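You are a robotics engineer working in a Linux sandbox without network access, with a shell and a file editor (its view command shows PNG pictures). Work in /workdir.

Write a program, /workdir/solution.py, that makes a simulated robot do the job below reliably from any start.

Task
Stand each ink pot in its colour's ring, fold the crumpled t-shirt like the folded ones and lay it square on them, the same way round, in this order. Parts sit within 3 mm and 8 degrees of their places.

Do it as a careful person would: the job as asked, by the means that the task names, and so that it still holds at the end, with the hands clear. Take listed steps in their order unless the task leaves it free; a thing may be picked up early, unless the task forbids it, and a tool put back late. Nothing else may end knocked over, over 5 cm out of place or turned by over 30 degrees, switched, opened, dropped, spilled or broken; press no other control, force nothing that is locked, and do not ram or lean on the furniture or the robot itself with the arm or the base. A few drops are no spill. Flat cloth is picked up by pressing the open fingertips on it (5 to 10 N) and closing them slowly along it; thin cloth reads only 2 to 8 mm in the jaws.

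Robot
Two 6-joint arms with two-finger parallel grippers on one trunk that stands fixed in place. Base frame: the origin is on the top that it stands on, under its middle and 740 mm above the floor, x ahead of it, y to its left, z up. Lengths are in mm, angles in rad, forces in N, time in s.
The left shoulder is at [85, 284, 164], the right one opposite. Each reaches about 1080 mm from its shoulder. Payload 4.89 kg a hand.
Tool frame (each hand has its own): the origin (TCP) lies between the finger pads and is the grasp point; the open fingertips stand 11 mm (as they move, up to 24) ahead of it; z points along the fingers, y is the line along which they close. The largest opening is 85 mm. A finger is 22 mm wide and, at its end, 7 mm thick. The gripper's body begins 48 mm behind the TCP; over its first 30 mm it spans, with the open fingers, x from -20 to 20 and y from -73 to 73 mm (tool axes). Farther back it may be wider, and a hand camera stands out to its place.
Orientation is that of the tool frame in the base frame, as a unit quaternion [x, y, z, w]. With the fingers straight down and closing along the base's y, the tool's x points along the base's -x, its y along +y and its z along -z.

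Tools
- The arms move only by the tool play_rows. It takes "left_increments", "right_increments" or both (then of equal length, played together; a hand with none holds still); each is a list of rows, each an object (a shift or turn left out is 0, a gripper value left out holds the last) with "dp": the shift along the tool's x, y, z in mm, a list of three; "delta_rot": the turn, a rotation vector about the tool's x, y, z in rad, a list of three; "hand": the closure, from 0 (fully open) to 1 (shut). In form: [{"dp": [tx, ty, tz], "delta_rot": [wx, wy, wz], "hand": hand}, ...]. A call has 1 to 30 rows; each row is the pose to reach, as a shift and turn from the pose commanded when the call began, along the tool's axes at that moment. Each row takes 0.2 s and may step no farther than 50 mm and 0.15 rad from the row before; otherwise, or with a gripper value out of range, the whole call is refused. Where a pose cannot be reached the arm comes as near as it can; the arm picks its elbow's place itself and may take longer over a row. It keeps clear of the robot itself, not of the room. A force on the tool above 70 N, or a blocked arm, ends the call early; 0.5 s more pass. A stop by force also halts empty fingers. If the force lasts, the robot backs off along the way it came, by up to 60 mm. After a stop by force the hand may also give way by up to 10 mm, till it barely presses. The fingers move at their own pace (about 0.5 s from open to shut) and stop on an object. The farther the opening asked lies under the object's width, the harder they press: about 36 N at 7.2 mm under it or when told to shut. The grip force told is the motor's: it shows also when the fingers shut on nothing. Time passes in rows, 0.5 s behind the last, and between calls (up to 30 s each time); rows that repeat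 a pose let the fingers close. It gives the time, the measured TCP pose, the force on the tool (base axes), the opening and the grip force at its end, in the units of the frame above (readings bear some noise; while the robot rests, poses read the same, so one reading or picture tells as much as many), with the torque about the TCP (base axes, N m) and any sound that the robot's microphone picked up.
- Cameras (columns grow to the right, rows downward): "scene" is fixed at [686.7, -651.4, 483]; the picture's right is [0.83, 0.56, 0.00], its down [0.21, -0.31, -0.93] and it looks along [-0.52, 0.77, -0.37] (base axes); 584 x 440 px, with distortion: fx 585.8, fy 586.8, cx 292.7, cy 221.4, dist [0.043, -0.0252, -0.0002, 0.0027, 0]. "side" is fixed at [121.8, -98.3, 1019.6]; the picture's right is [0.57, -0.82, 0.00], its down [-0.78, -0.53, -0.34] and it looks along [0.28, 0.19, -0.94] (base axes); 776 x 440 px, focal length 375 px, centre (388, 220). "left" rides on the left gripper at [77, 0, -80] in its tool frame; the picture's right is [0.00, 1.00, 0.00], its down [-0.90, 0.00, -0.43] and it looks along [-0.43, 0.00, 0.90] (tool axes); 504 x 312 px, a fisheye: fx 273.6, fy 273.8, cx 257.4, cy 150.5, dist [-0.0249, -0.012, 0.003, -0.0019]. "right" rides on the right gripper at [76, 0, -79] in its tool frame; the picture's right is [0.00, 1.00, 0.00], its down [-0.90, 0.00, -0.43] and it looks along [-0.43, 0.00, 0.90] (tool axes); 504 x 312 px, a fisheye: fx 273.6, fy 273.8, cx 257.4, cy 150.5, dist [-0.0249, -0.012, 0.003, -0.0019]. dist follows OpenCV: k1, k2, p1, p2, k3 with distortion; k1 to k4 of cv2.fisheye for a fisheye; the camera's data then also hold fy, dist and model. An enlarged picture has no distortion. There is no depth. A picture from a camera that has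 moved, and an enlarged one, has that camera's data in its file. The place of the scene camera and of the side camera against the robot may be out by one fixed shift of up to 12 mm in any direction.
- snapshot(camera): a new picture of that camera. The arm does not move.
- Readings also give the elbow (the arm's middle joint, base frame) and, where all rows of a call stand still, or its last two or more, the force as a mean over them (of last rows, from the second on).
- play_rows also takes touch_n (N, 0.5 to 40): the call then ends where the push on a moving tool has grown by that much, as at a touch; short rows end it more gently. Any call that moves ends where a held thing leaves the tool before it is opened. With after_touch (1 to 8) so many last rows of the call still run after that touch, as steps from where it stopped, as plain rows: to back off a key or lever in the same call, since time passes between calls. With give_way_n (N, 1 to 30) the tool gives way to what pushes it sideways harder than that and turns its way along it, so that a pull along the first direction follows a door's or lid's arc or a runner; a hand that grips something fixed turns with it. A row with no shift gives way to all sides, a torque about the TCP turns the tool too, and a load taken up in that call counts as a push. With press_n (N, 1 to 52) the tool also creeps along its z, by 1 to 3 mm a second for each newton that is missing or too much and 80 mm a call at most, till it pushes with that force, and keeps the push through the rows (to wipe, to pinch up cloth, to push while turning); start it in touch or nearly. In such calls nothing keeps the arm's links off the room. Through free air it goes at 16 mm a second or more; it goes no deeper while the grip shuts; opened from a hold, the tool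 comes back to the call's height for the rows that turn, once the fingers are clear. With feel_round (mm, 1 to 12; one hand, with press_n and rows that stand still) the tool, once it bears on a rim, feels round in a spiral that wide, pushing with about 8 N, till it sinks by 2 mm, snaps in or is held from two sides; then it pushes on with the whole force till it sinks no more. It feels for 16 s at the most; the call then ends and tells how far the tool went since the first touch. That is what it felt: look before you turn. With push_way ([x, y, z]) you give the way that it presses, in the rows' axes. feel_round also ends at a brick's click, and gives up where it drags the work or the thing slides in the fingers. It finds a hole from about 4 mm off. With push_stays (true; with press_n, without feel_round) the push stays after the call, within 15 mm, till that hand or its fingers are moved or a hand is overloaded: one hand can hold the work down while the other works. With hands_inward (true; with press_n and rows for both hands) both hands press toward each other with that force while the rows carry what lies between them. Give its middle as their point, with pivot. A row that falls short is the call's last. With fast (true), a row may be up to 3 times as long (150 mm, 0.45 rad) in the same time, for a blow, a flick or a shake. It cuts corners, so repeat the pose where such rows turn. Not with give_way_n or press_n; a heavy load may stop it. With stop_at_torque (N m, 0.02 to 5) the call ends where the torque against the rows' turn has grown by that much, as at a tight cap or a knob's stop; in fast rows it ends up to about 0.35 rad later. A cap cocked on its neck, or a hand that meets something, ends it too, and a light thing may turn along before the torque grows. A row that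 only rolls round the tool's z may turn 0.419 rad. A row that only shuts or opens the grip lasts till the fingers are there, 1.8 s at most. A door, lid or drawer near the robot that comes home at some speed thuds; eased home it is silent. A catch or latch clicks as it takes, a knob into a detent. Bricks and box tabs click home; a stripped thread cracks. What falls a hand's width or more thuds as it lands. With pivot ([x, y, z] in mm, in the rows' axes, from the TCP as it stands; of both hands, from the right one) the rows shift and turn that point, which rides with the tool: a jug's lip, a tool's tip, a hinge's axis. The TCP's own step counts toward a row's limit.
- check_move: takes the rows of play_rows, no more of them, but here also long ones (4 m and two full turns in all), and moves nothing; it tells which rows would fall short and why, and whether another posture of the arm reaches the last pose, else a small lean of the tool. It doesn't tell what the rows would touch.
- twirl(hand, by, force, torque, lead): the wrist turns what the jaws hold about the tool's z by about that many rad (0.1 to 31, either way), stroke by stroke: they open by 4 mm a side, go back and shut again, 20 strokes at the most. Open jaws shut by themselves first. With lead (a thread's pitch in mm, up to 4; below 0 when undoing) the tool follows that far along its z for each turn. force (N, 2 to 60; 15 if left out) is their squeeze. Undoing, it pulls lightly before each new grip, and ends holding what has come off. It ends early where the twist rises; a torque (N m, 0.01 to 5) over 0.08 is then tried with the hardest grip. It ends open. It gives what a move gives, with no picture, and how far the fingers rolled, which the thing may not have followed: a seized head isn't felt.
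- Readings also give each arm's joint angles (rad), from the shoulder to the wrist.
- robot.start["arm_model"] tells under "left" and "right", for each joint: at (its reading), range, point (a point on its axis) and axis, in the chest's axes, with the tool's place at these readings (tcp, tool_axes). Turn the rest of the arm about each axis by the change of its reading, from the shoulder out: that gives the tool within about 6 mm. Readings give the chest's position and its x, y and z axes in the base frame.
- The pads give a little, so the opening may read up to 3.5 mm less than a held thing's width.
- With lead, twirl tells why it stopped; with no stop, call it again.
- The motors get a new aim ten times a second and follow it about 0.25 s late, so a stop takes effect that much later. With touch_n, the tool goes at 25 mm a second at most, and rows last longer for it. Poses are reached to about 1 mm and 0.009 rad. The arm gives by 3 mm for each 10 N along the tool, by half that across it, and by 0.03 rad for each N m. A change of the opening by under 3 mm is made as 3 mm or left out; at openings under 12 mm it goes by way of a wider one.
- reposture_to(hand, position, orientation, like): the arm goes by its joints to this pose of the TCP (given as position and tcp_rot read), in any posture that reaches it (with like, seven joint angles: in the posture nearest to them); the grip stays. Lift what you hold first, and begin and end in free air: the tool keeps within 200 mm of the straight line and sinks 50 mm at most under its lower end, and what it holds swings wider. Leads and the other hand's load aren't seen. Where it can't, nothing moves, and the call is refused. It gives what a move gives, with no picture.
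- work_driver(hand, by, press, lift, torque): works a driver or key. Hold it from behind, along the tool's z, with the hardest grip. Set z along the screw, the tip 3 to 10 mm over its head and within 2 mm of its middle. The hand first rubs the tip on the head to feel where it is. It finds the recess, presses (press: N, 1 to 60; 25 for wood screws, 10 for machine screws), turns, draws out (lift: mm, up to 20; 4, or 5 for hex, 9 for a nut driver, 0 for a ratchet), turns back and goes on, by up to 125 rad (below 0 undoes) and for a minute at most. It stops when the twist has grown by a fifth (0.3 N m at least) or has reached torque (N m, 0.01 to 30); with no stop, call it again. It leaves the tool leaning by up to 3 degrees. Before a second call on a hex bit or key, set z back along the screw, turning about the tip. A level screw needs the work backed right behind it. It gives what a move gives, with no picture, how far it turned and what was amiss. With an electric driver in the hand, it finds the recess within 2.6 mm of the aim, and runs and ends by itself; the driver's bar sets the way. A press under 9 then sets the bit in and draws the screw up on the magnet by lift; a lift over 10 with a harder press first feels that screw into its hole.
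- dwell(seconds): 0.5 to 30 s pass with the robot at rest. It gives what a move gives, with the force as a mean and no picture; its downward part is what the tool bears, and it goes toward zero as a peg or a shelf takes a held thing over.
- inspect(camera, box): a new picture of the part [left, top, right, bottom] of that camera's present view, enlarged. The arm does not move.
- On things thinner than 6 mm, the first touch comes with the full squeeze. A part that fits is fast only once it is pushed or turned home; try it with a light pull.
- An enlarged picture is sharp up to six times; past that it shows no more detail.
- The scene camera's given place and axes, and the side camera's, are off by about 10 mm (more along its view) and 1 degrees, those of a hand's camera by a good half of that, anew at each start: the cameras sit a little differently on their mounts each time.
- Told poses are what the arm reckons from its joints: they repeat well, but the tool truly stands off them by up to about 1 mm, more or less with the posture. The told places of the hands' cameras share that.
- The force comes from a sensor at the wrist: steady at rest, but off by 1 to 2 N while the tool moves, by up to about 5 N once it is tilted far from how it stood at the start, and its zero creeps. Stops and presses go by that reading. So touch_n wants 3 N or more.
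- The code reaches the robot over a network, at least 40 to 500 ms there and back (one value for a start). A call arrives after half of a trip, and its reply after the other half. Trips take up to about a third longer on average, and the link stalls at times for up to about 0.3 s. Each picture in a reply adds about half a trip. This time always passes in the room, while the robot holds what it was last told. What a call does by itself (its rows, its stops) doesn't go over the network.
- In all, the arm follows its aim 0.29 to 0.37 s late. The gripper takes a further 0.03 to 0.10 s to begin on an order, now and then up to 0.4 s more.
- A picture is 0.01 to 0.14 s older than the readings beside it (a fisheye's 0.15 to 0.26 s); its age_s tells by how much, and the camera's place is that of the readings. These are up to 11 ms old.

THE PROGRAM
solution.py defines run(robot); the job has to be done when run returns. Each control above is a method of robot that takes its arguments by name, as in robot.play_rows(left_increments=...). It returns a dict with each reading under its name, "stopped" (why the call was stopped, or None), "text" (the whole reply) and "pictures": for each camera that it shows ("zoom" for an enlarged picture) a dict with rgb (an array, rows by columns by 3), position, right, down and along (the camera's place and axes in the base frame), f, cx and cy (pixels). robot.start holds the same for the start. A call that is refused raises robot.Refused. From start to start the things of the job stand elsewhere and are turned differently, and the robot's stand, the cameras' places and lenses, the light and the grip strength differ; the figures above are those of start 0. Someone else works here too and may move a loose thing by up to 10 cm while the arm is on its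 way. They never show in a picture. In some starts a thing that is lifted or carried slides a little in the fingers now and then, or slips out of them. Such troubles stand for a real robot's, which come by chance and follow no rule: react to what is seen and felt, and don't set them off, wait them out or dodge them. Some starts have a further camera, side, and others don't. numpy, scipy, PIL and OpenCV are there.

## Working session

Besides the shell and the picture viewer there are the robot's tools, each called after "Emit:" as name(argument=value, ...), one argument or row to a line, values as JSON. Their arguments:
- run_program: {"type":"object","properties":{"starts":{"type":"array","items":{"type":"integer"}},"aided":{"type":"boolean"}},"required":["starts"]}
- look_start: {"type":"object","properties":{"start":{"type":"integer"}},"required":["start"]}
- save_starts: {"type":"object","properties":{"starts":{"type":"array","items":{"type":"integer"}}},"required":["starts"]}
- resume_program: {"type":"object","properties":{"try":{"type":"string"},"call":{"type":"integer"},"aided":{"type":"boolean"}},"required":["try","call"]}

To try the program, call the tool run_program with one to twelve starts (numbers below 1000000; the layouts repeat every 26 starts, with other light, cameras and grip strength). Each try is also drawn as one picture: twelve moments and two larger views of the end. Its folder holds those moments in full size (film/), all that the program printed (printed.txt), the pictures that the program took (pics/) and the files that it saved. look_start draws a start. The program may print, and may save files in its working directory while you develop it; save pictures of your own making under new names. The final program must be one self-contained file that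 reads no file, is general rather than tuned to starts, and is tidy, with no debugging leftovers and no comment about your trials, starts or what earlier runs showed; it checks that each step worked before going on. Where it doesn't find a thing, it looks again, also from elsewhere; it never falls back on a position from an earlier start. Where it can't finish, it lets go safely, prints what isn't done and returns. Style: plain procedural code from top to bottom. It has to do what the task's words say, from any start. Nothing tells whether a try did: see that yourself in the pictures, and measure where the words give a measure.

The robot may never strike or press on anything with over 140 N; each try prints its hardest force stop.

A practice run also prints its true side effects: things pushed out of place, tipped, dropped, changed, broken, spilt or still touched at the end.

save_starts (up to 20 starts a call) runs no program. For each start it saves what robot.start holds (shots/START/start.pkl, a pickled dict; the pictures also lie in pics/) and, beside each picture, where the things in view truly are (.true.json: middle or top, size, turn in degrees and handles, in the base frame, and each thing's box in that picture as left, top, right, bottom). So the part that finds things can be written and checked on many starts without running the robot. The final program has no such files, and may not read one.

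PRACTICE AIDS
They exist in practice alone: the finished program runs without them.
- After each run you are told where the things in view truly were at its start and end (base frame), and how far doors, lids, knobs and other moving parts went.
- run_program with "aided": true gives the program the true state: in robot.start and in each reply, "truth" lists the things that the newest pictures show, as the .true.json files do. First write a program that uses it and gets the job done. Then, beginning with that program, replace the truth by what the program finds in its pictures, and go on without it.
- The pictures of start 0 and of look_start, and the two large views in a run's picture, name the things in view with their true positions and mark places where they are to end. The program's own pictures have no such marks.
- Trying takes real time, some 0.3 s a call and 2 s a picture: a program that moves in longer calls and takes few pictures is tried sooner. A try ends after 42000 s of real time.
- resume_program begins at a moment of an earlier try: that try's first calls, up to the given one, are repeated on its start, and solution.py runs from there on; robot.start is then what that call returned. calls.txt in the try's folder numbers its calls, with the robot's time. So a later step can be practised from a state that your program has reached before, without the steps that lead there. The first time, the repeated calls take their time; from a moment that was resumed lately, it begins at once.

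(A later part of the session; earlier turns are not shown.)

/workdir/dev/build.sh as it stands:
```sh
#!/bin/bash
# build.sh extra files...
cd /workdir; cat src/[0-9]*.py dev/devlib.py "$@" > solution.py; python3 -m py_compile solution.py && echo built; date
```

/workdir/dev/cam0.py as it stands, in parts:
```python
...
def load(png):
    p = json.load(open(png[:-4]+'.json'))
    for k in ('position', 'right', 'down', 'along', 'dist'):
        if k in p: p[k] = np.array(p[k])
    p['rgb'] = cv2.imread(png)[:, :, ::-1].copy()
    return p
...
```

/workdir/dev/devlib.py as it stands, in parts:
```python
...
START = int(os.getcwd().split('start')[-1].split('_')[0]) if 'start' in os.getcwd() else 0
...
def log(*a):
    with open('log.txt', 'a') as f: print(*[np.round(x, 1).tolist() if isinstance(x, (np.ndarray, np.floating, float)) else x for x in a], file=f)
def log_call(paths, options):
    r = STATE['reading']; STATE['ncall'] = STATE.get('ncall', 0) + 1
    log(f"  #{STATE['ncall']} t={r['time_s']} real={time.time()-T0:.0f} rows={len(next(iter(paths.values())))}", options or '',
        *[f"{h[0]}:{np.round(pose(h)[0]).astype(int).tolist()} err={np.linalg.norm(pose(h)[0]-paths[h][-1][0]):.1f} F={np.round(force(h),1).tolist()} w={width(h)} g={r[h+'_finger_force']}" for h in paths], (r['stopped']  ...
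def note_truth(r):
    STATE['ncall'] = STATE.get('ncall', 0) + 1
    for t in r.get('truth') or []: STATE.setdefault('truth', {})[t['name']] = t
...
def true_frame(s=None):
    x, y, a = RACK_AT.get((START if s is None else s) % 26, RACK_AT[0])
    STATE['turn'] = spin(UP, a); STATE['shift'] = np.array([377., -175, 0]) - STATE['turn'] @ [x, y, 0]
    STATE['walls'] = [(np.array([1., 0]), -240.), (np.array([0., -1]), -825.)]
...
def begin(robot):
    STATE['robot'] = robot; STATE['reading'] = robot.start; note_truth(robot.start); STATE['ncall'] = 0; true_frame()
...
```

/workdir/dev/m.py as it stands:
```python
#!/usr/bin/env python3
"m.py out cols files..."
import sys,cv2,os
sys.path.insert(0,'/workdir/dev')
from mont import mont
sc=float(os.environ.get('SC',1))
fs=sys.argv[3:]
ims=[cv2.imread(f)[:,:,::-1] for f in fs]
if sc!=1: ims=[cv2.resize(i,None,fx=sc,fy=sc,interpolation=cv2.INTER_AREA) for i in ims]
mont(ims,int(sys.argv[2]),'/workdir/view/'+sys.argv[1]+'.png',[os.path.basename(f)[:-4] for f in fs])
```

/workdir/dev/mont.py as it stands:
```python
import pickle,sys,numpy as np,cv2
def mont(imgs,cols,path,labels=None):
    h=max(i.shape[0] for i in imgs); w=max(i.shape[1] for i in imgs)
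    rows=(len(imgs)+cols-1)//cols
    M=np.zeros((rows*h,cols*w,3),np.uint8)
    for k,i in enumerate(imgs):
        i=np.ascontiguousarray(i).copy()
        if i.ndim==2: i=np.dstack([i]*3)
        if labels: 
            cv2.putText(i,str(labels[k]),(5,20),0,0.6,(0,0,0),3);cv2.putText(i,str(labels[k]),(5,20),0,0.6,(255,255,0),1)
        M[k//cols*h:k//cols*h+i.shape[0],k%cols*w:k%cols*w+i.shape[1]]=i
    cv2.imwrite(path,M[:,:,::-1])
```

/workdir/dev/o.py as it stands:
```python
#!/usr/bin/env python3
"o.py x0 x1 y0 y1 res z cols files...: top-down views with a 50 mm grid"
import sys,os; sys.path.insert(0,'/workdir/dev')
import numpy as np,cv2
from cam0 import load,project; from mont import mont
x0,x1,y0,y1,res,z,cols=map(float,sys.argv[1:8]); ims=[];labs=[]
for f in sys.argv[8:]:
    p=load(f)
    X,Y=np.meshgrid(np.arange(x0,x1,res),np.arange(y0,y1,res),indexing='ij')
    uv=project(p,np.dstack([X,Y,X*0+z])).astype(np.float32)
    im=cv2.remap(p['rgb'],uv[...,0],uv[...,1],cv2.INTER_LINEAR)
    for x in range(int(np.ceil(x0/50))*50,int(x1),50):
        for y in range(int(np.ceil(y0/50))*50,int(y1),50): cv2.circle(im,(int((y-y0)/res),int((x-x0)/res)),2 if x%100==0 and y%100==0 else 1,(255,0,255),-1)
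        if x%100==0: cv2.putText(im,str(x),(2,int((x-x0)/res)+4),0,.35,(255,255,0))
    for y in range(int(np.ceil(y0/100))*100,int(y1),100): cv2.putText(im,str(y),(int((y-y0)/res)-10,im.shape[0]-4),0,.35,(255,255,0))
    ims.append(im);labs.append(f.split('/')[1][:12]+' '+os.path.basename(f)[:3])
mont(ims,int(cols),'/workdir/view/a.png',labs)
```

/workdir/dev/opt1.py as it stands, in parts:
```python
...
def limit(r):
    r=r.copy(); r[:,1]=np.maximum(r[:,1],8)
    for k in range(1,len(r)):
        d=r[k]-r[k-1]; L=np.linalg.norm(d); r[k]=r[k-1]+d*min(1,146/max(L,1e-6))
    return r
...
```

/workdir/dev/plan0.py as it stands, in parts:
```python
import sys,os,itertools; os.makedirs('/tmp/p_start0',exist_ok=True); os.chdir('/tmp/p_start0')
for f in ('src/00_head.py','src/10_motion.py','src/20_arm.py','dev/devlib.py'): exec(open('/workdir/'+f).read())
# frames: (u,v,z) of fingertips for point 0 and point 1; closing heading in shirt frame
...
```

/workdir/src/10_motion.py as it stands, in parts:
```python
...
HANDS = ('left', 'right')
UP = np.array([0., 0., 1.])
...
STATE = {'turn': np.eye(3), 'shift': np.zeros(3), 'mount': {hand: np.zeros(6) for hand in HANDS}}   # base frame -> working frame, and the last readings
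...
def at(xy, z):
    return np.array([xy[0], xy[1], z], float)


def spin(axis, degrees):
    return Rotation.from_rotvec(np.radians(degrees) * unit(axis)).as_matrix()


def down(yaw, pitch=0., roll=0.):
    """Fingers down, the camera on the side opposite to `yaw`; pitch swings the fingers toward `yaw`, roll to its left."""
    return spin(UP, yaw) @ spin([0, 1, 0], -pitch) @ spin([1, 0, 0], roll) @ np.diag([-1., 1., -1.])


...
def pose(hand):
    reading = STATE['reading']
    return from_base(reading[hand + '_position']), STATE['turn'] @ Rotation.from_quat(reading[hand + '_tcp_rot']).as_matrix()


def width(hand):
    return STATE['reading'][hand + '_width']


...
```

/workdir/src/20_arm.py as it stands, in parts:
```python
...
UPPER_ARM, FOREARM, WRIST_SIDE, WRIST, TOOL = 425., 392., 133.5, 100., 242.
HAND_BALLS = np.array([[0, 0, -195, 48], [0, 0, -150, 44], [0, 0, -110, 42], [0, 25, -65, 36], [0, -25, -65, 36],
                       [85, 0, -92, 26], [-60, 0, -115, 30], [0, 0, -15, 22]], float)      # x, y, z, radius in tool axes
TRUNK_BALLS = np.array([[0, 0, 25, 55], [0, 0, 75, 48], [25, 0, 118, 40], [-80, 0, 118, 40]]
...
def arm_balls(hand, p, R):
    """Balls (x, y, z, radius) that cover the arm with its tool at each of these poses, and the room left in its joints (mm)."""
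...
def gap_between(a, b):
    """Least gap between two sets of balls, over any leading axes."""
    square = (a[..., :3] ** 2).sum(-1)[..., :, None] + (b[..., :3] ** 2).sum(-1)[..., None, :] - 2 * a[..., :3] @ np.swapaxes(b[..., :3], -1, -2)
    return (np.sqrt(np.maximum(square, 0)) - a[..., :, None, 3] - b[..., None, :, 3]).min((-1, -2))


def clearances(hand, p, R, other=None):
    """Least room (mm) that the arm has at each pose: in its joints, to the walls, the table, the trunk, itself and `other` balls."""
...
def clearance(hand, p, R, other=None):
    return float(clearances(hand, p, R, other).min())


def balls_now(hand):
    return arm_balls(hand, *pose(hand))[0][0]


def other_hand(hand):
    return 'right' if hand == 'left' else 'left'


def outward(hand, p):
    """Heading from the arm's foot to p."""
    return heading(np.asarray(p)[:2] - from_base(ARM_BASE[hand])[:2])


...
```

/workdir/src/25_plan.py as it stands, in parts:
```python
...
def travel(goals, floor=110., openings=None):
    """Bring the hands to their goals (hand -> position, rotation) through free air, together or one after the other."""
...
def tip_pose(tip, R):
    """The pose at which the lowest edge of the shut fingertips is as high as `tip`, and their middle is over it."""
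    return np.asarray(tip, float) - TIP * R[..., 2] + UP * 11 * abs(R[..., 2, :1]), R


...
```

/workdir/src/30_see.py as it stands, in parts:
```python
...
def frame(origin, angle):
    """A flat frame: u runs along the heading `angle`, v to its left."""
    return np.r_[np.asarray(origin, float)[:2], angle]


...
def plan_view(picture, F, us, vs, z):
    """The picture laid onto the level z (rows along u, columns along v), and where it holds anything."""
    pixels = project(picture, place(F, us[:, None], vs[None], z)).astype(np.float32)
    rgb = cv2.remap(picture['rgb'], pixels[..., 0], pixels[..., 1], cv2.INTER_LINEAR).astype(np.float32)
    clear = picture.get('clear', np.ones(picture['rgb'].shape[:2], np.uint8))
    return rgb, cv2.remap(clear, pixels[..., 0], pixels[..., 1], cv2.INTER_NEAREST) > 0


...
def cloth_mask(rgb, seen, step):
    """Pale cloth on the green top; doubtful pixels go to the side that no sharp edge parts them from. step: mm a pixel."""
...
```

View /workdir/view/a.png

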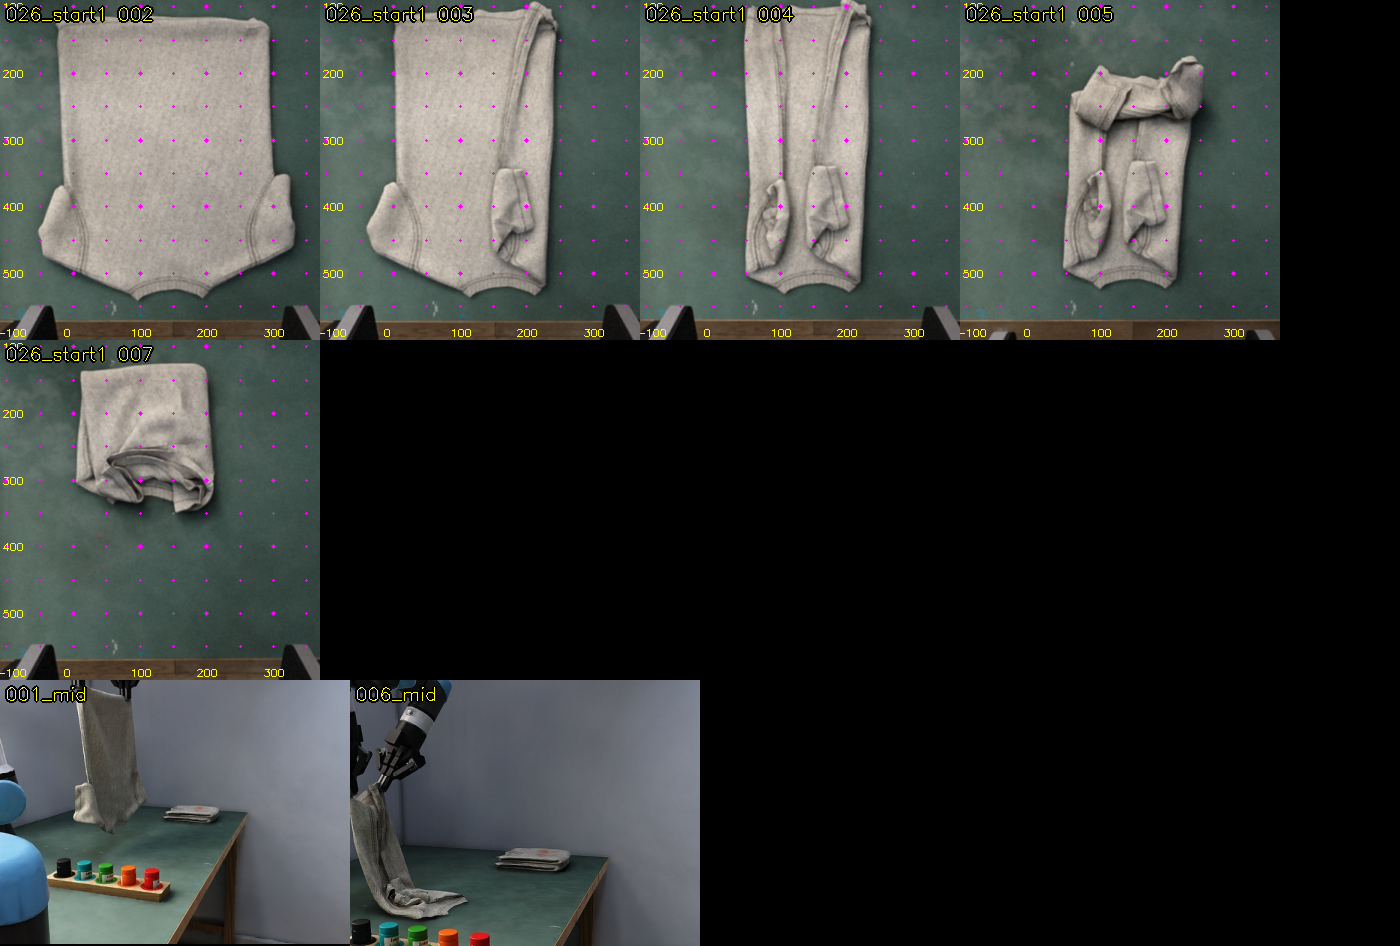

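```bash
cd /workdir; grep '#24\|#11 \|#17 ' runs/026*/log.txt; sed -n '/^7[5-9] /p' runs/026*/calls.txt; cat > dev/t1.py <<'EOF'
import sys,glob; sys.path.insert(0,'/workdir/dev')
from cam0 import load; from mont import mont
exec(''.join(open(f).read() for f in sorted(glob.glob('/workdir/src/[0-9]*.py'))))
ims=[];labs=[]
for f in sys.argv[1:]:
    p=load(f)
    us,vs=np.arange(70,620,1.),np.arange(-90,360,1.)
    rgb,seen=plan_view(p,frame([0,0],0),us,vs,5)
    m=cloth_mask(rgb,seen,1.)
    im=np.clip(rgb*1.3,0,255).astype(np.uint8).copy(); cs,_=cv2.findContours(m.astype(np.uint8),cv2.RETR_LIST,cv2.CHAIN_APPROX_NONE); cv2.drawContours(im,cs,-1,(255,0,0),1)
    ims.append(im);labs.append(f.split('/')[1][:12])
mont(ims,3,'/workdir/view/a.png',labs)
EOF
python3 dev/t1.py runs/026*/my/00[245]_top.png
```

```text
  #11 t=127.3 real=357 rows=13  r:[139, 202, 38] err=0.5 F=[-0.1, 0.8, 2.7] w=2.8 g=31.0 l:[446, 164, 38] err=0.9 F=[-0.2, 0.4, 1.4] w=3.2 g=30.8  
  #17 t=143.1 real=558 rows=9  r:[135, 83, 37] err=1.4 F=[0.1, 0.1, 0.8] w=2.8 g=31.0 l:[433, 102, 38] err=0.5 F=[-0.6, -0.6, 1.6] w=5.2 g=31.1  
  #24 t=158.1 real=753 rows=17  l:[253, 204, 153] err=232.7 F=[-0.2, -0.8, -0.3] w=2.8 g=23.6 r:[248, 79, 138] err=202.2 F=[-0.1, -0.3, 0.2] w=3.2 g=30.8  
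75 148.3 s inspect
76 151.6 s play_rows
77 152.7 s play_rows
78 155.6 s play_rows
79 158.1 s play_rows
```

View /workdir/view/a.png

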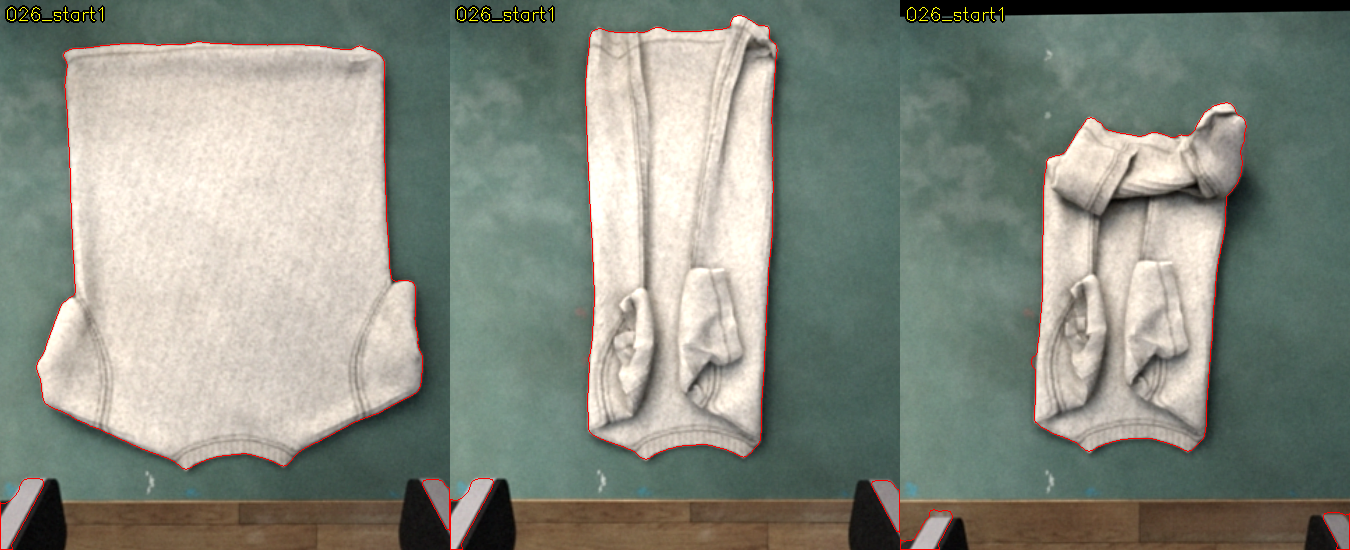

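```bash
cd /workdir; grep -l -i "check_move\|fall short\|falls short" runs/*/printed.txt runs/*/log.txt runs/*/calls.txt 2>/dev/null | head; grep -h -i "short" runs/00[345]*/printed.txt | cut -c1-420 | sort | uniq | head -12; ls runs/026*/film; cat dev/e3.py dev/e2.py | head -30
```

```text
runs/003_start0/printed.txt
runs/003_start0/calls.txt
left hand would fall short: row 1 (row 1: joint 3 at its end (1 is at the shoulder); short by 870.0 mm and 0.0 rad; no clear posture reaches the last pose from here)
00_98s.png
01_103s.png
02_107s.png
03_112s.png
04_121s.png
05_128s.png
06_138s.png
07_148s.png
08_158s.png
09_167s.png
10_179s.png
11_184s.png
def run(robot):
    start(robot)
    print('T0', time.time())
    move({'left': cam_pose([560, 330, 560], 0), 'right': cam_pose([520, -150, 560], 0)})
    snap('left'); snap('right')
    print(S['truth'])
    move({'left': cam_pose([600, 400, 560], 0, 25), 'right': cam_pose([480, -250, 560], 60, 0)})
    snap('left'); snap('right')
    print('T1', time.time())
def run(robot):
    start(robot); S['verb'] = 1
    move({'left': ([330, 350, 200], down(0)), 'right': ([400, 50, 200], down(0))})
    pinch('left', (305, 322), 0)
    pinch('right', (385, 115), 0)
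    snap('scene'); snap('left'); snap('right')
    move({'left': ([290, 340, 120], None), 'right': ([340, 90, 120], None)}, step=30); brief('up1')
    snap('scene'); shirt_truth()
    move({'left': ([300, 400, 300], None), 'right': ([300, 40, 300], None)}, step=30); brief('up2')
    snap('scene'); shirt_truth()
    move({'left': ([350, 430, 520], None), 'right': ([350, 10, 520], None)}, step=30); brief('up3')
    snap('scene'); shirt_truth(); snap('side'); snap('left'); snap('right')
```

```bash
cd /workdir
python3 - <<'EOF'
s=open('dev/devlib.py').read()
s=s.replace("(r['stopped'] or '')[:90], r.get('sound') or '')","(r['stopped'] or '')[:90], r.get('sound') or '')\n    if max(np.linalg.norm(pose(h)[0]-paths[h][-1][0]) for h in paths) > 12 and not options.get('press_n') and not options.get('touch_n'): log('  TEXT', r['text'][:400].replace('\\n', ' | '))")
open('dev/devlib.py','w').write(s)
EOF
cat > dev/x5.py <<'EOF'
def check(paths):
    arguments = {}
    for hand, path in paths.items():
        p0, R0 = pose(hand)
        arguments[hand + '_increments'] = [{'dp': (R0.T @ (p - p0)).tolist(), 'delta_rot': Rotation.from_matrix(R0.T @ R).as_rotvec().tolist()} for p, R in path]
    return STATE['robot'].check_move(**arguments)
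def run(robot):
    begin(robot); true_frame(); x, yc = (250, 140) if START % 26 == 1 else (330, 100)
    first = True
    for yl, yr, tilt, op in ((90, -90, 0, 4), (90, -90, 12, 4), (90, -90, 12, 40), (-90, 90, 0, 4), (-90, 90, 12, 4), (0, 0, 0, 4), (0, 0, 0, 40), (0, 0, 12, 4), (-90, -90, 12, 4), (-90, 90, 25, 4)):
        R = {'left': spin([1, 0, 0], -tilt) @ down(yl), 'right': spin([1, 0, 0], tilt) @ down(yr)}
        if min(clearance(h, at([x, yc + s * 100], 150), R[h]) for h, s in (('left', 1), ('right', -1))) < 0: log('skip', yl, yr, tilt); continue
        travel({'left': (at([x, yc + 150], 150), R['left']), 'right': (at([x, yc - 150], 150), R['right'])}, 150, {h: op for h in HANDS})
        ds = np.arange(300, 20, -10)
        paths = {h: [(at([x, yc + s * d / 2], 150), R[h]) for d in ds] for h, s in (('left', 1), ('right', -1))}
        r = check(paths)
        gaps = [gap_between(arm_balls('left', *a)[0][0], arm_balls('right', *b)[0][0]) for a, b in zip(paths['left'], paths['right'])]
        log('CFG', yl, yr, tilt, op, 'model zero at', int(np.interp(0, gaps[::-1], ds[::-1])), r['text'][:330].replace('\n', ' | '))
        if first: log(list(r.keys()), r); first = False
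EOF
dev/build.sh dev/x5.py
```

```text
built
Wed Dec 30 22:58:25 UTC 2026
```

Emit:
run_program(
  starts=[0,1],
)

```text
start 0: the program ran to its end; ended at 30 s after 20 calls; force stops 0; side effects: none; picture: runs/027_start0/film.png
truly, at the start (base frame, mm): red ink pot middle [502.0, -12.0, 25.0], turned -88.0 degrees; orange ink pot middle [257.0, -74.0, 25.0], turned 173.0 degrees; green ink pot middle [318.0, -2.0, 25.0], turned 147.0 degrees; teal ink pot middle [393.0, 12.0, 25.0], turned -10.0 degrees; black ink pot middle [357.0, -82.0, 25.0], turned 174.0 degrees; crumpled cream t-shirt middle [307.0, 216.0, 21.0], its own corners (two of the hem, then the upper outer ends) [[347.0, 204.0, 2.0], [361.0, 223.0, 2.0], [309.0, 313.0, 1.0], [400.0, 116.0, 2.0]], the middle of its top edge [301.0, 168.0, 1.0], 29% lying open; ink pot rack middle [377.0, -175.0, 10.0], turned 90.0 degrees
truly, at the end (base frame, mm): red ink pot middle [502.0, -12.0, 25.0], turned -88.0 degrees; orange ink pot middle [257.0, -74.0, 25.0], turned 173.0 degrees; green ink pot middle [318.0, -2.0, 25.0], turned 147.0 degrees; teal ink pot middle [393.0, 12.0, 25.0], turned -10.0 degrees; black ink pot middle [357.0, -82.0, 25.0], turned 174.0 degrees; crumpled cream t-shirt middle [307.0, 216.0, 21.0], its own corners (two of the hem, then the upper outer ends) [[347.0, 204.0, 2.0], [361.0, 223.0, 2.0], [309.0, 313.0, 1.0], [400.0, 116.0, 2.0]], the middle of its top edge [301.0, 168.0, 1.0], 29% lying open; ink pot rack middle [377.0, -175.0, 10.0], turned 90.0 degrees; folded cream t-shirt middle [362.0, 615.0, 31.0], turned 91.0 degrees; folded cream t-shirt middle [352.0, 611.0, 10.0], turned 89.0 degrees

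start 1: the program ran to its end; ended at 15 s after 12 calls; force stops 0; side effects: none; picture: runs/027_start1/film.png
truly, at the start (base frame, mm): red ink pot middle [381.0, 58.0, 25.0], turned 75.0 degrees; orange ink pot middle [442.0, -134.0, 25.0], turned -171.0 degrees; green ink pot middle [552.0, 36.0, 25.0], turned 86.0 degrees; teal ink pot middle [452.0, 34.0, 25.0], turned 47.0 degrees; black ink pot middle [499.0, -10.0, 25.0], turned 166.0 degrees; crumpled cream t-shirt middle [588.0, 244.0, 21.0], its own corners (two of the hem, then the upper outer ends) [[618.0, 215.0, 3.0], [639.0, 226.0, 2.0], [631.0, 330.0, 1.0], [629.0, 113.0, 2.0]], the middle of its top edge [561.0, 202.0, 1.0], 29% lying open; folded cream t-shirt middle [832.0, 532.0, 31.0], turned 46.0 degrees; folded cream t-shirt middle [822.0, 537.0, 10.0], turned 44.0 degrees
truly, at the end (base frame, mm): red ink pot middle [381.0, 58.0, 25.0], turned 75.0 degrees; orange ink pot middle [442.0, -134.0, 25.0], turned -171.0 degrees; green ink pot middle [552.0, 36.0, 25.0], turned 86.0 degrees; teal ink pot middle [452.0, 34.0, 25.0], turned 47.0 degrees; black ink pot middle [499.0, -10.0, 25.0], turned 166.0 degrees; crumpled cream t-shirt middle [588.0, 244.0, 21.0], its own corners (two of the hem, then the upper outer ends) [[618.0, 215.0, 3.0], [639.0, 226.0, 2.0], [631.0, 330.0, 1.0], [629.0, 113.0, 2.0]], the middle of its top edge [561.0, 202.0, 1.0], 29% lying open; ink pot rack middle [284.0, -37.0, 10.0], turned 45.0 degrees; folded cream t-shirt middle [832.0, 532.0, 31.0], turned 46.0 degrees; folded cream t-shirt middle [822.0, 537.0, 10.0], turned 44.0 degrees
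```

```bash
cd /workdir; cat runs/027*/log.txt | grep -v '^  #\|travel' | cut -c1-420
```

```text
CFG 90 -90 0 4 model zero at 222 every row is in reach
['stopped', 'text', 'every row is in reach', 'pictures'] {'stopped': None, 'text': 'every row is in reach', 'every row is in reach': '', 'pictures': {}}
CFG 90 -90 12 4 model zero at 180 every row is in reach
CFG 90 -90 12 40 model zero at 180 every row is in reach
CFG -90 90 0 4 model zero at 180 every row is in reach
CFG -90 90 12 4 model zero at 129 every row is in reach
CFG 0 0 0 4 model zero at 122 every row is in reach
CFG 0 0 0 40 model zero at 122 every row is in reach
CFG 0 0 12 4 model zero at 93 every row is in reach
CFG -90 -90 12 4 model zero at 152 every row is in reach
CFG -90 90 25 4 model zero at 71 every row is in reach
skip 90 -90 0
skip 90 -90 12
skip 90 -90 12
CFG -90 90 0 4 model zero at 180 every row is in reach
['stopped', 'text', 'every row is in reach', 'pictures'] {'stopped': None, 'text': 'every row is in reach', 'every row is in reach': '', 'pictures': {}}
CFG -90 90 12 4 model zero at 129 every row is in reach
CFG 0 0 0 4 model zero at 159 right hand would fall short: row 19 (row 19: the arm would meet the other arm; short by 4.0 mm and 0.0 rad; another posture of the arm reaches the last pose)
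CFG 0 0 0 40 model zero at 159 every row is in reach
CFG 0 0 12 4 model zero at 93 every row is in reach
skip -90 -90 12
CFG -90 90 25 4 model zero at 71 every row is in reach
```

```bash
cd /workdir
cat > dev/x5.py <<'EOF'
import re
def check(paths):
    arguments = {}
    for hand, path in paths.items():
        p0, R0 = pose(hand)
        arguments[hand + '_increments'] = [{'dp': (R0.T @ (p - p0)).tolist(), 'delta_rot': Rotation.from_matrix(R0.T @ R).as_rotvec().tolist()} for p, R in path]
    return STATE['robot'].check_move(**arguments)
def run(robot):
    begin(robot); true_frame(); rng = np.random.default_rng(START); out = []
    x, yc = {1: (250, 140), 2: (380, -450), 9: (330, 150)}.get(START % 26, (330, 100))
    side = STATE['turn'][:, 1]
    for n in range(8):
        still = HANDS[n % 2]; mover = other_hand(still); s = 1 if still == 'left' else -1
        def draw(h, p):
            while True:
                R = down(outward(h, p) + rng.uniform(-130, 130), rng.uniform(-25, 25) * (rng.random() < .6), rng.uniform(-20, 20) * (rng.random() < .4))
                if clearance(h, p, R) > 15: return R
        p = at([x + rng.uniform(-60, 60), yc + rng.uniform(-60, 60)], 160)
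        for k in range(50):
            R = draw(still, p); q = p - s * 380 * side; R2 = draw(mover, q)
            if gap_between(arm_balls(still, p, R)[0][0], arm_balls(mover, q, R2)[0][0]) > 60: break
        travel({still: (p, R), mover: (q, R2)}, 160, {h: (4, 40)[n // 2 % 2] for h in HANDS})
        for k in range(14):
            d = spin(UP, rng.uniform(-50, 50)) @ (-s * side); R3 = draw(mover, p + 200 * d); ds = np.arange(330, 40, -10)
            path = [(p + t * d, R3) for t in ds]
            if clearance(mover, np.array([a for a, _ in path]), np.array([b for _, b in path])) < 8: continue
            text = check({mover: path})['text']; m = re.search(r'\(row (\d+): ([^;]*); short by ([\d.]+)', text)
            if not m or int(m[1]) == 1: continue
            i = int(m[1]) - 1; A = balls_now(still); B = arm_balls(mover, *path[i])[0][0]
            D = np.linalg.norm(A[:, None, :3] - B[None, :, :3], axis=2) - A[:, None, 3] - B[None, :, 3]
            log('HIT', still, int(ds[i]), m[2], m[3], 'gap', D.min(), [int(v) for v in np.unravel_index(D.argmin(), D.shape)])
            out.append((still, pose(still), path, i, m[2], float(m[3]), width(still), STATE['turn'], STATE['shift']))
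    pickle.dump(out, open('hits.pkl', 'wb'))
EOF
dev/build.sh dev/x5.py
```

```text
built
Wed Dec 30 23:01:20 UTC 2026
```

Emit:
run_program(
  starts=[0,2,9],
  aided=true,
)

```text
start 0: the simulator could not run this start; take another

start 2: the simulator could not run this start; take another

start 9: the program ran to its end; ended at 51 s after 112 calls; force stops 0; side effects: none; picture: runs/028_start9/film.png
truly, at the start (base frame, mm): red ink pot middle [373.0, 37.0, 25.0], turned 105.0 degrees; orange ink pot middle [162.0, 128.0, 25.0], turned -120.0 degrees; green ink pot middle [309.0, -90.0, 25.0], turned -115.0 degrees; teal ink pot middle [435.0, -20.0, 25.0], turned -130.0 degrees; black ink pot middle [291.0, -23.0, 25.0], turned -70.0 degrees; crumpled cream t-shirt middle [471.0, 140.0, 21.0], its own corners (two of the hem, then the upper outer ends) [[492.0, 104.0, 2.0], [515.0, 108.0, 2.0], [537.0, 210.0, 1.0], [474.0, 4.0, 1.0]], the middle of its top edge [434.0, 108.0, 1.0], 28% lying open; folded cream t-shirt middle [761.0, 461.0, 31.0], turned 46.0 degrees; folded cream t-shirt middle [751.0, 466.0, 10.0], turned 44.0 degrees; ink pot rack middle [214.0, -107.0, 10.0], turned 45.0 degrees
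truly, at the end (base frame, mm): red ink pot middle [373.0, 37.0, 25.0], turned 105.0 degrees; orange ink pot middle [162.0, 128.0, 25.0], turned -120.0 degrees; green ink pot middle [309.0, -90.0, 25.0], turned -115.0 degrees; teal ink pot middle [435.0, -20.0, 25.0], turned -130.0 degrees; black ink pot middle [291.0, -23.0, 25.0], turned -70.0 degrees; crumpled cream t-shirt middle [471.0, 140.0, 21.0], its own corners (two of the hem, then the upper outer ends) [[492.0, 104.0, 2.0], [515.0, 108.0, 2.0], [537.0, 210.0, 1.0], [474.0, 4.0, 1.0]], the middle of its top edge [434.0, 108.0, 1.0], 28% lying open; folded cream t-shirt middle [761.0, 461.0, 31.0], turned 46.0 degrees; folded cream t-shirt middle [751.0, 466.0, 10.0], turned 44.0 degrees; ink pot rack middle [214.0, -107.0, 10.0], turned 45.0 degrees
```

```bash
cd /workdir; cat runs/028*/log.txt | grep  'TEXT' | cut -c1-300; cat runs/028*/log.txt | grep HIT | sed 's/the arm would meet the other arm/M/' | python3 -c "
import sys,re,collections
d=collections.defaultdict(list)
for l in sys.stdin:
    m=re.match(r'HIT (\w+) (\d+) (.*) ([\d.]+) gap (-?[\d.]+) \[(\d+), (\d+)\]',l)
    if m[3]!='M': print(l.strip()); continue
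    d[tuple(sorted((int(m[6]),int(m[7]))))].append(round(float(m[5])+0.7*float(m[4])))
for k in sorted(d): print(k,sorted(d[k]))
"
```

```text
  TEXT time_s: 13.6 | left_position: [357.1, 490.6, 158.6] | left_tcp_rot: [-0.59, 0.803, -0.082, 0.015] | left_force: [1.3, -0.3, 0.1] | left_torque: [0.07, 0.2, -0.02] | left_width: 3.9 | left_finger_force: 0.0 | left_joint angles: [-0.84, -0.538, 0.0, 2.45, 1.909, 1.405, 0.426] | left_elbow: [-80
  TEXT time_s: 11.6 | left_position: [351.2, 371.7, 181.8] | left_tcp_rot: [-0.61, 0.781, -0.119, -0.062] | left_force: [1.0, 0.5, -1.6] | left_torque: [-0.14, 0.13, -0.04] | left_width: 4.4 | left_finger_force: 0.0 | left_joint angles: [-0.553, -0.585, 0.0, 2.396, 1.712, 1.319, 0.761] | left_elbow:
  TEXT time_s: 21.3 | left_position: [553.8, 243.9, 216.0] | left_tcp_rot: [0.472, 0.879, 0.068, 0.018] | left_force: [0.2, 1.0, -0.1] | left_torque: [-0.16, 0.03, -0.01] | left_width: 40.3 | left_finger_force: 0.0 | left_joint angles: [0.138, 0.066, 0.0, 1.871, 2.018, 1.684, -0.853] | left_elbow: [
  TEXT time_s: 36.8 | left_position: [447.0, 195.3, 195.3] | left_tcp_rot: [0.644, 0.765, 0.002, -0.002] | left_force: [1.5, 1.3, -0.1] | left_torque: [-0.19, 0.21, 0.0] | left_width: 4.4 | left_finger_force: 0.0 | left_joint angles: [0.225, -0.08, 0.0, 2.044, 1.96, 1.576, -1.175] | left_elbow: [25.
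  TEXT time_s: 47.6 | left_position: [538.6, 462.4, 260.1] | left_tcp_rot: [-0.043, 0.999, 0.0, 0.002] | left_force: [0.4, 0.4, -0.1] | left_torque: [-0.06, 0.05, -0.01] | left_width: 4.4 | left_finger_force: 0.1 | left_joint angles: [-0.372, -0.052, 0.0, 1.845, 1.798, 1.569, -0.286] | left_elbow: [
(16, 17) [-18, -18, -15, -15, -14, -13, -13, -12, -12, -12, -8, -6, -6, -4, -2, 0, 6, 6, 8]
(16, 18) [-15]
(17, 17) [-27, -26, -25, -24, -24, -24, -24, -23, -22, -21, -21, -21, -20, -20, -19, -19, -19, -16, -16, -14, -14, -14, -12, -10, -9, -3, -2]
(18, 18) [-17]
(19, 24) [-44, -41, -29]
(20, 23) [-41, -39, -39, -38, -37, -34, -32, -32, -30, -26, -24, -23]
(20, 24) [-60, -55, -54, -52, -51, -48, -46, -46, -46, -44, -43, -42, -40, -38, -37, -37, -37, -35, -35, -33, -32, -31, -31, -31, -29, -29, -27, -22]
(21, 21) [-52, -45, -44, -44, -43, -36, -36, -34, -33]
(21, 22) [-59, -51, -44, -44, -42, -40, -37, -25, -25, -15]
(21, 23) [-34]
(22, 22) [-45, -34, -31, -26, -25, -24]
(22, 23) [-46, -38, -28, -26]
(23, 23) [-30]
(23, 24) [-37, -27]
(24, 24) [-35, -31, -29]
```

```bash
cd /workdir
grep -h TEXT runs/028*/log.txt | wc -l; grep -B1 TEXT runs/028_start9/log.txt | grep '^  #' | cut -c1-200; SC=0.8 python3 dev/m.py a 3 runs/019_start27/my/00[1-6]_*.png
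```

```text
5
```

View /workdir/view/a.png

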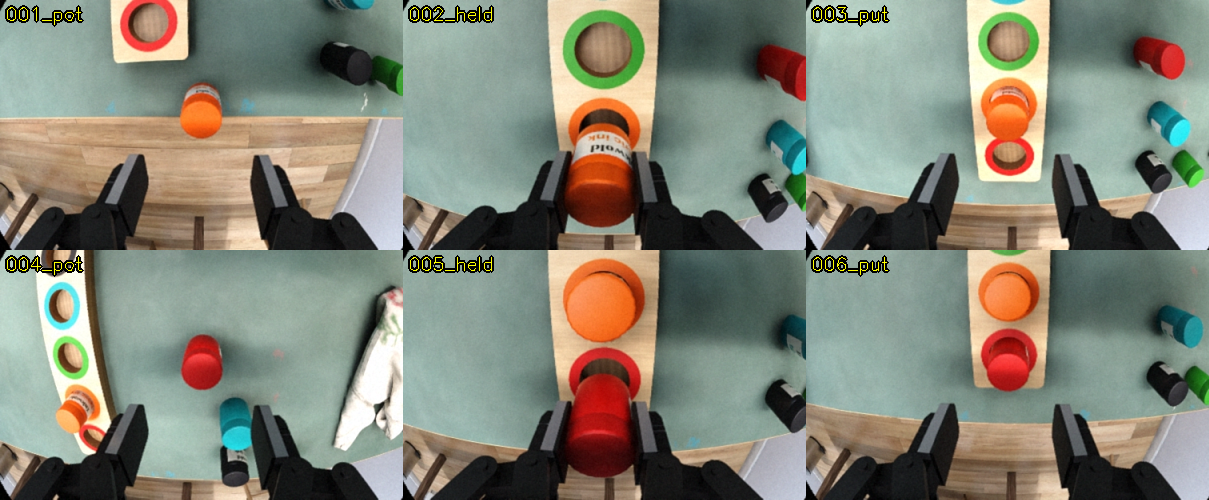

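```bash
cd /workdir; python3 - <<'EOF'
s=open('src/20_arm.py').read()
s=s.replace('''[[0, 0, -195, 48], [0, 0, -150, 44], [0, 0, -110, 42], [0, 25, -65, 36], [0, -25, -65, 36],
                       [85, 0, -92, 26], [-60, 0, -115, 30], [0, 0, -15, 22]]''','''[[0, 0, -195, 46], [0, 0, -150, 40], [0, 0, -110, 36], [0, 25, -65, 29], [0, -25, -65, 29],
                       [83, 0, -92, 20], [-55, 0, -115, 20], [0, 0, -15, 20]]''')
open('src/20_arm.py','w').write(s)
EOF
cat > dev/t2.py <<'EOF'
import sys,glob,os,time; sys.path.insert(0,'/workdir/dev')
exec(''.join(open(f).read() for f in sorted(glob.glob('/workdir/src/[0-9]*.py'))+['/workdir/dev/devlib.py']))
T=np.array([(p,r) for p in range(-70,71,10) for r in range(-60,61,15)])
for s in (0,3,5,22,23,9,1):
    true_frame(s); out=[]
    for x,z in ((240,262),(350,160),(457,62)):
        best=(-1e9,)
        for yl in (90,-90):
          for yr in (90,-90):
            B={}
            for h,y,yaw in (('left',677,yl),('right',553,yr)):
                p,R=tip_pose([x,y,z],np.array([down(yaw,*t) for t in T])); c=clearances(h,p,R); k=np.nonzero(c>0)[0]
                B[h]=(c[k],arm_balls(h,p[k],R[k])[0],T[k])
            if not len(B['left'][0]) or not len(B['right'][0]): continue
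            g=np.minimum(np.minimum(B['left'][0][:,None],B['right'][0][None]),gap_between(B['left'][1][:,None],B['right'][1][None]))
            sc=np.minimum(g,20)-0.05*(np.hypot(*B['left'][2].T)[:,None]+np.hypot(*B['right'][2].T)[None]); i,j=np.unravel_index(sc.argmax(),sc.shape)
            if sc[i,j]>best[0]: best=sc[i,j],round(g[i,j]),yl,B['left'][2][i].tolist(),yr,B['right'][2][j].tolist()
        out.append(best[1:])
    print(s,out)
EOF
timeout 300 python3 dev/t2.py; python3 dev/o.py 380 520 -220 -130 0.3 19 1 runs/019_start27/my/002_held.png; cp view/a.png view/b.png;  python3 dev/o.py 160 480 50 370 0.7 6 1 runs/006_start0/my/001_heap.png; python3 dev/m.py a 2 view/b.png view/a.png
```

```text
0 [(29, 90, [10, 0], 90, [40, 15]), (47, 90, [0, 0], 90, [40, 0]), (32, 90, [0, 0], 90, [40, 0])]
3 [(20, 90, [0, 15], 90, [20, 0]), (26, -90, [0, 0], 90, [20, 0]), (26, -90, [0, 0], 90, [20, 0])]
5 [(31, 90, [0, 15], 90, [30, 30]), (25, -90, [0, 0], 90, [20, 0]), (26, -90, [0, 0], 90, [20, 0])]
22 [(22, 90, [20, 15], -90, [-50, -45]), (29, 90, [0, 0], 90, [40, 30]), (33, 90, [0, 0], 90, [30, 0])]
23 [(20, 90, [0, 0], 90, [20, 15]), (26, -90, [0, 0], 90, [20, 0]), (26, -90, [0, 0], 90, [20, 0])]
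9 [(22, 90, [0, 0], 90, [70, 0]), (53, 90, [0, 0], 90, [50, 0]), (38, 90, [0, 0], 90, [40, 0])]
1 [(), (), ()]
```

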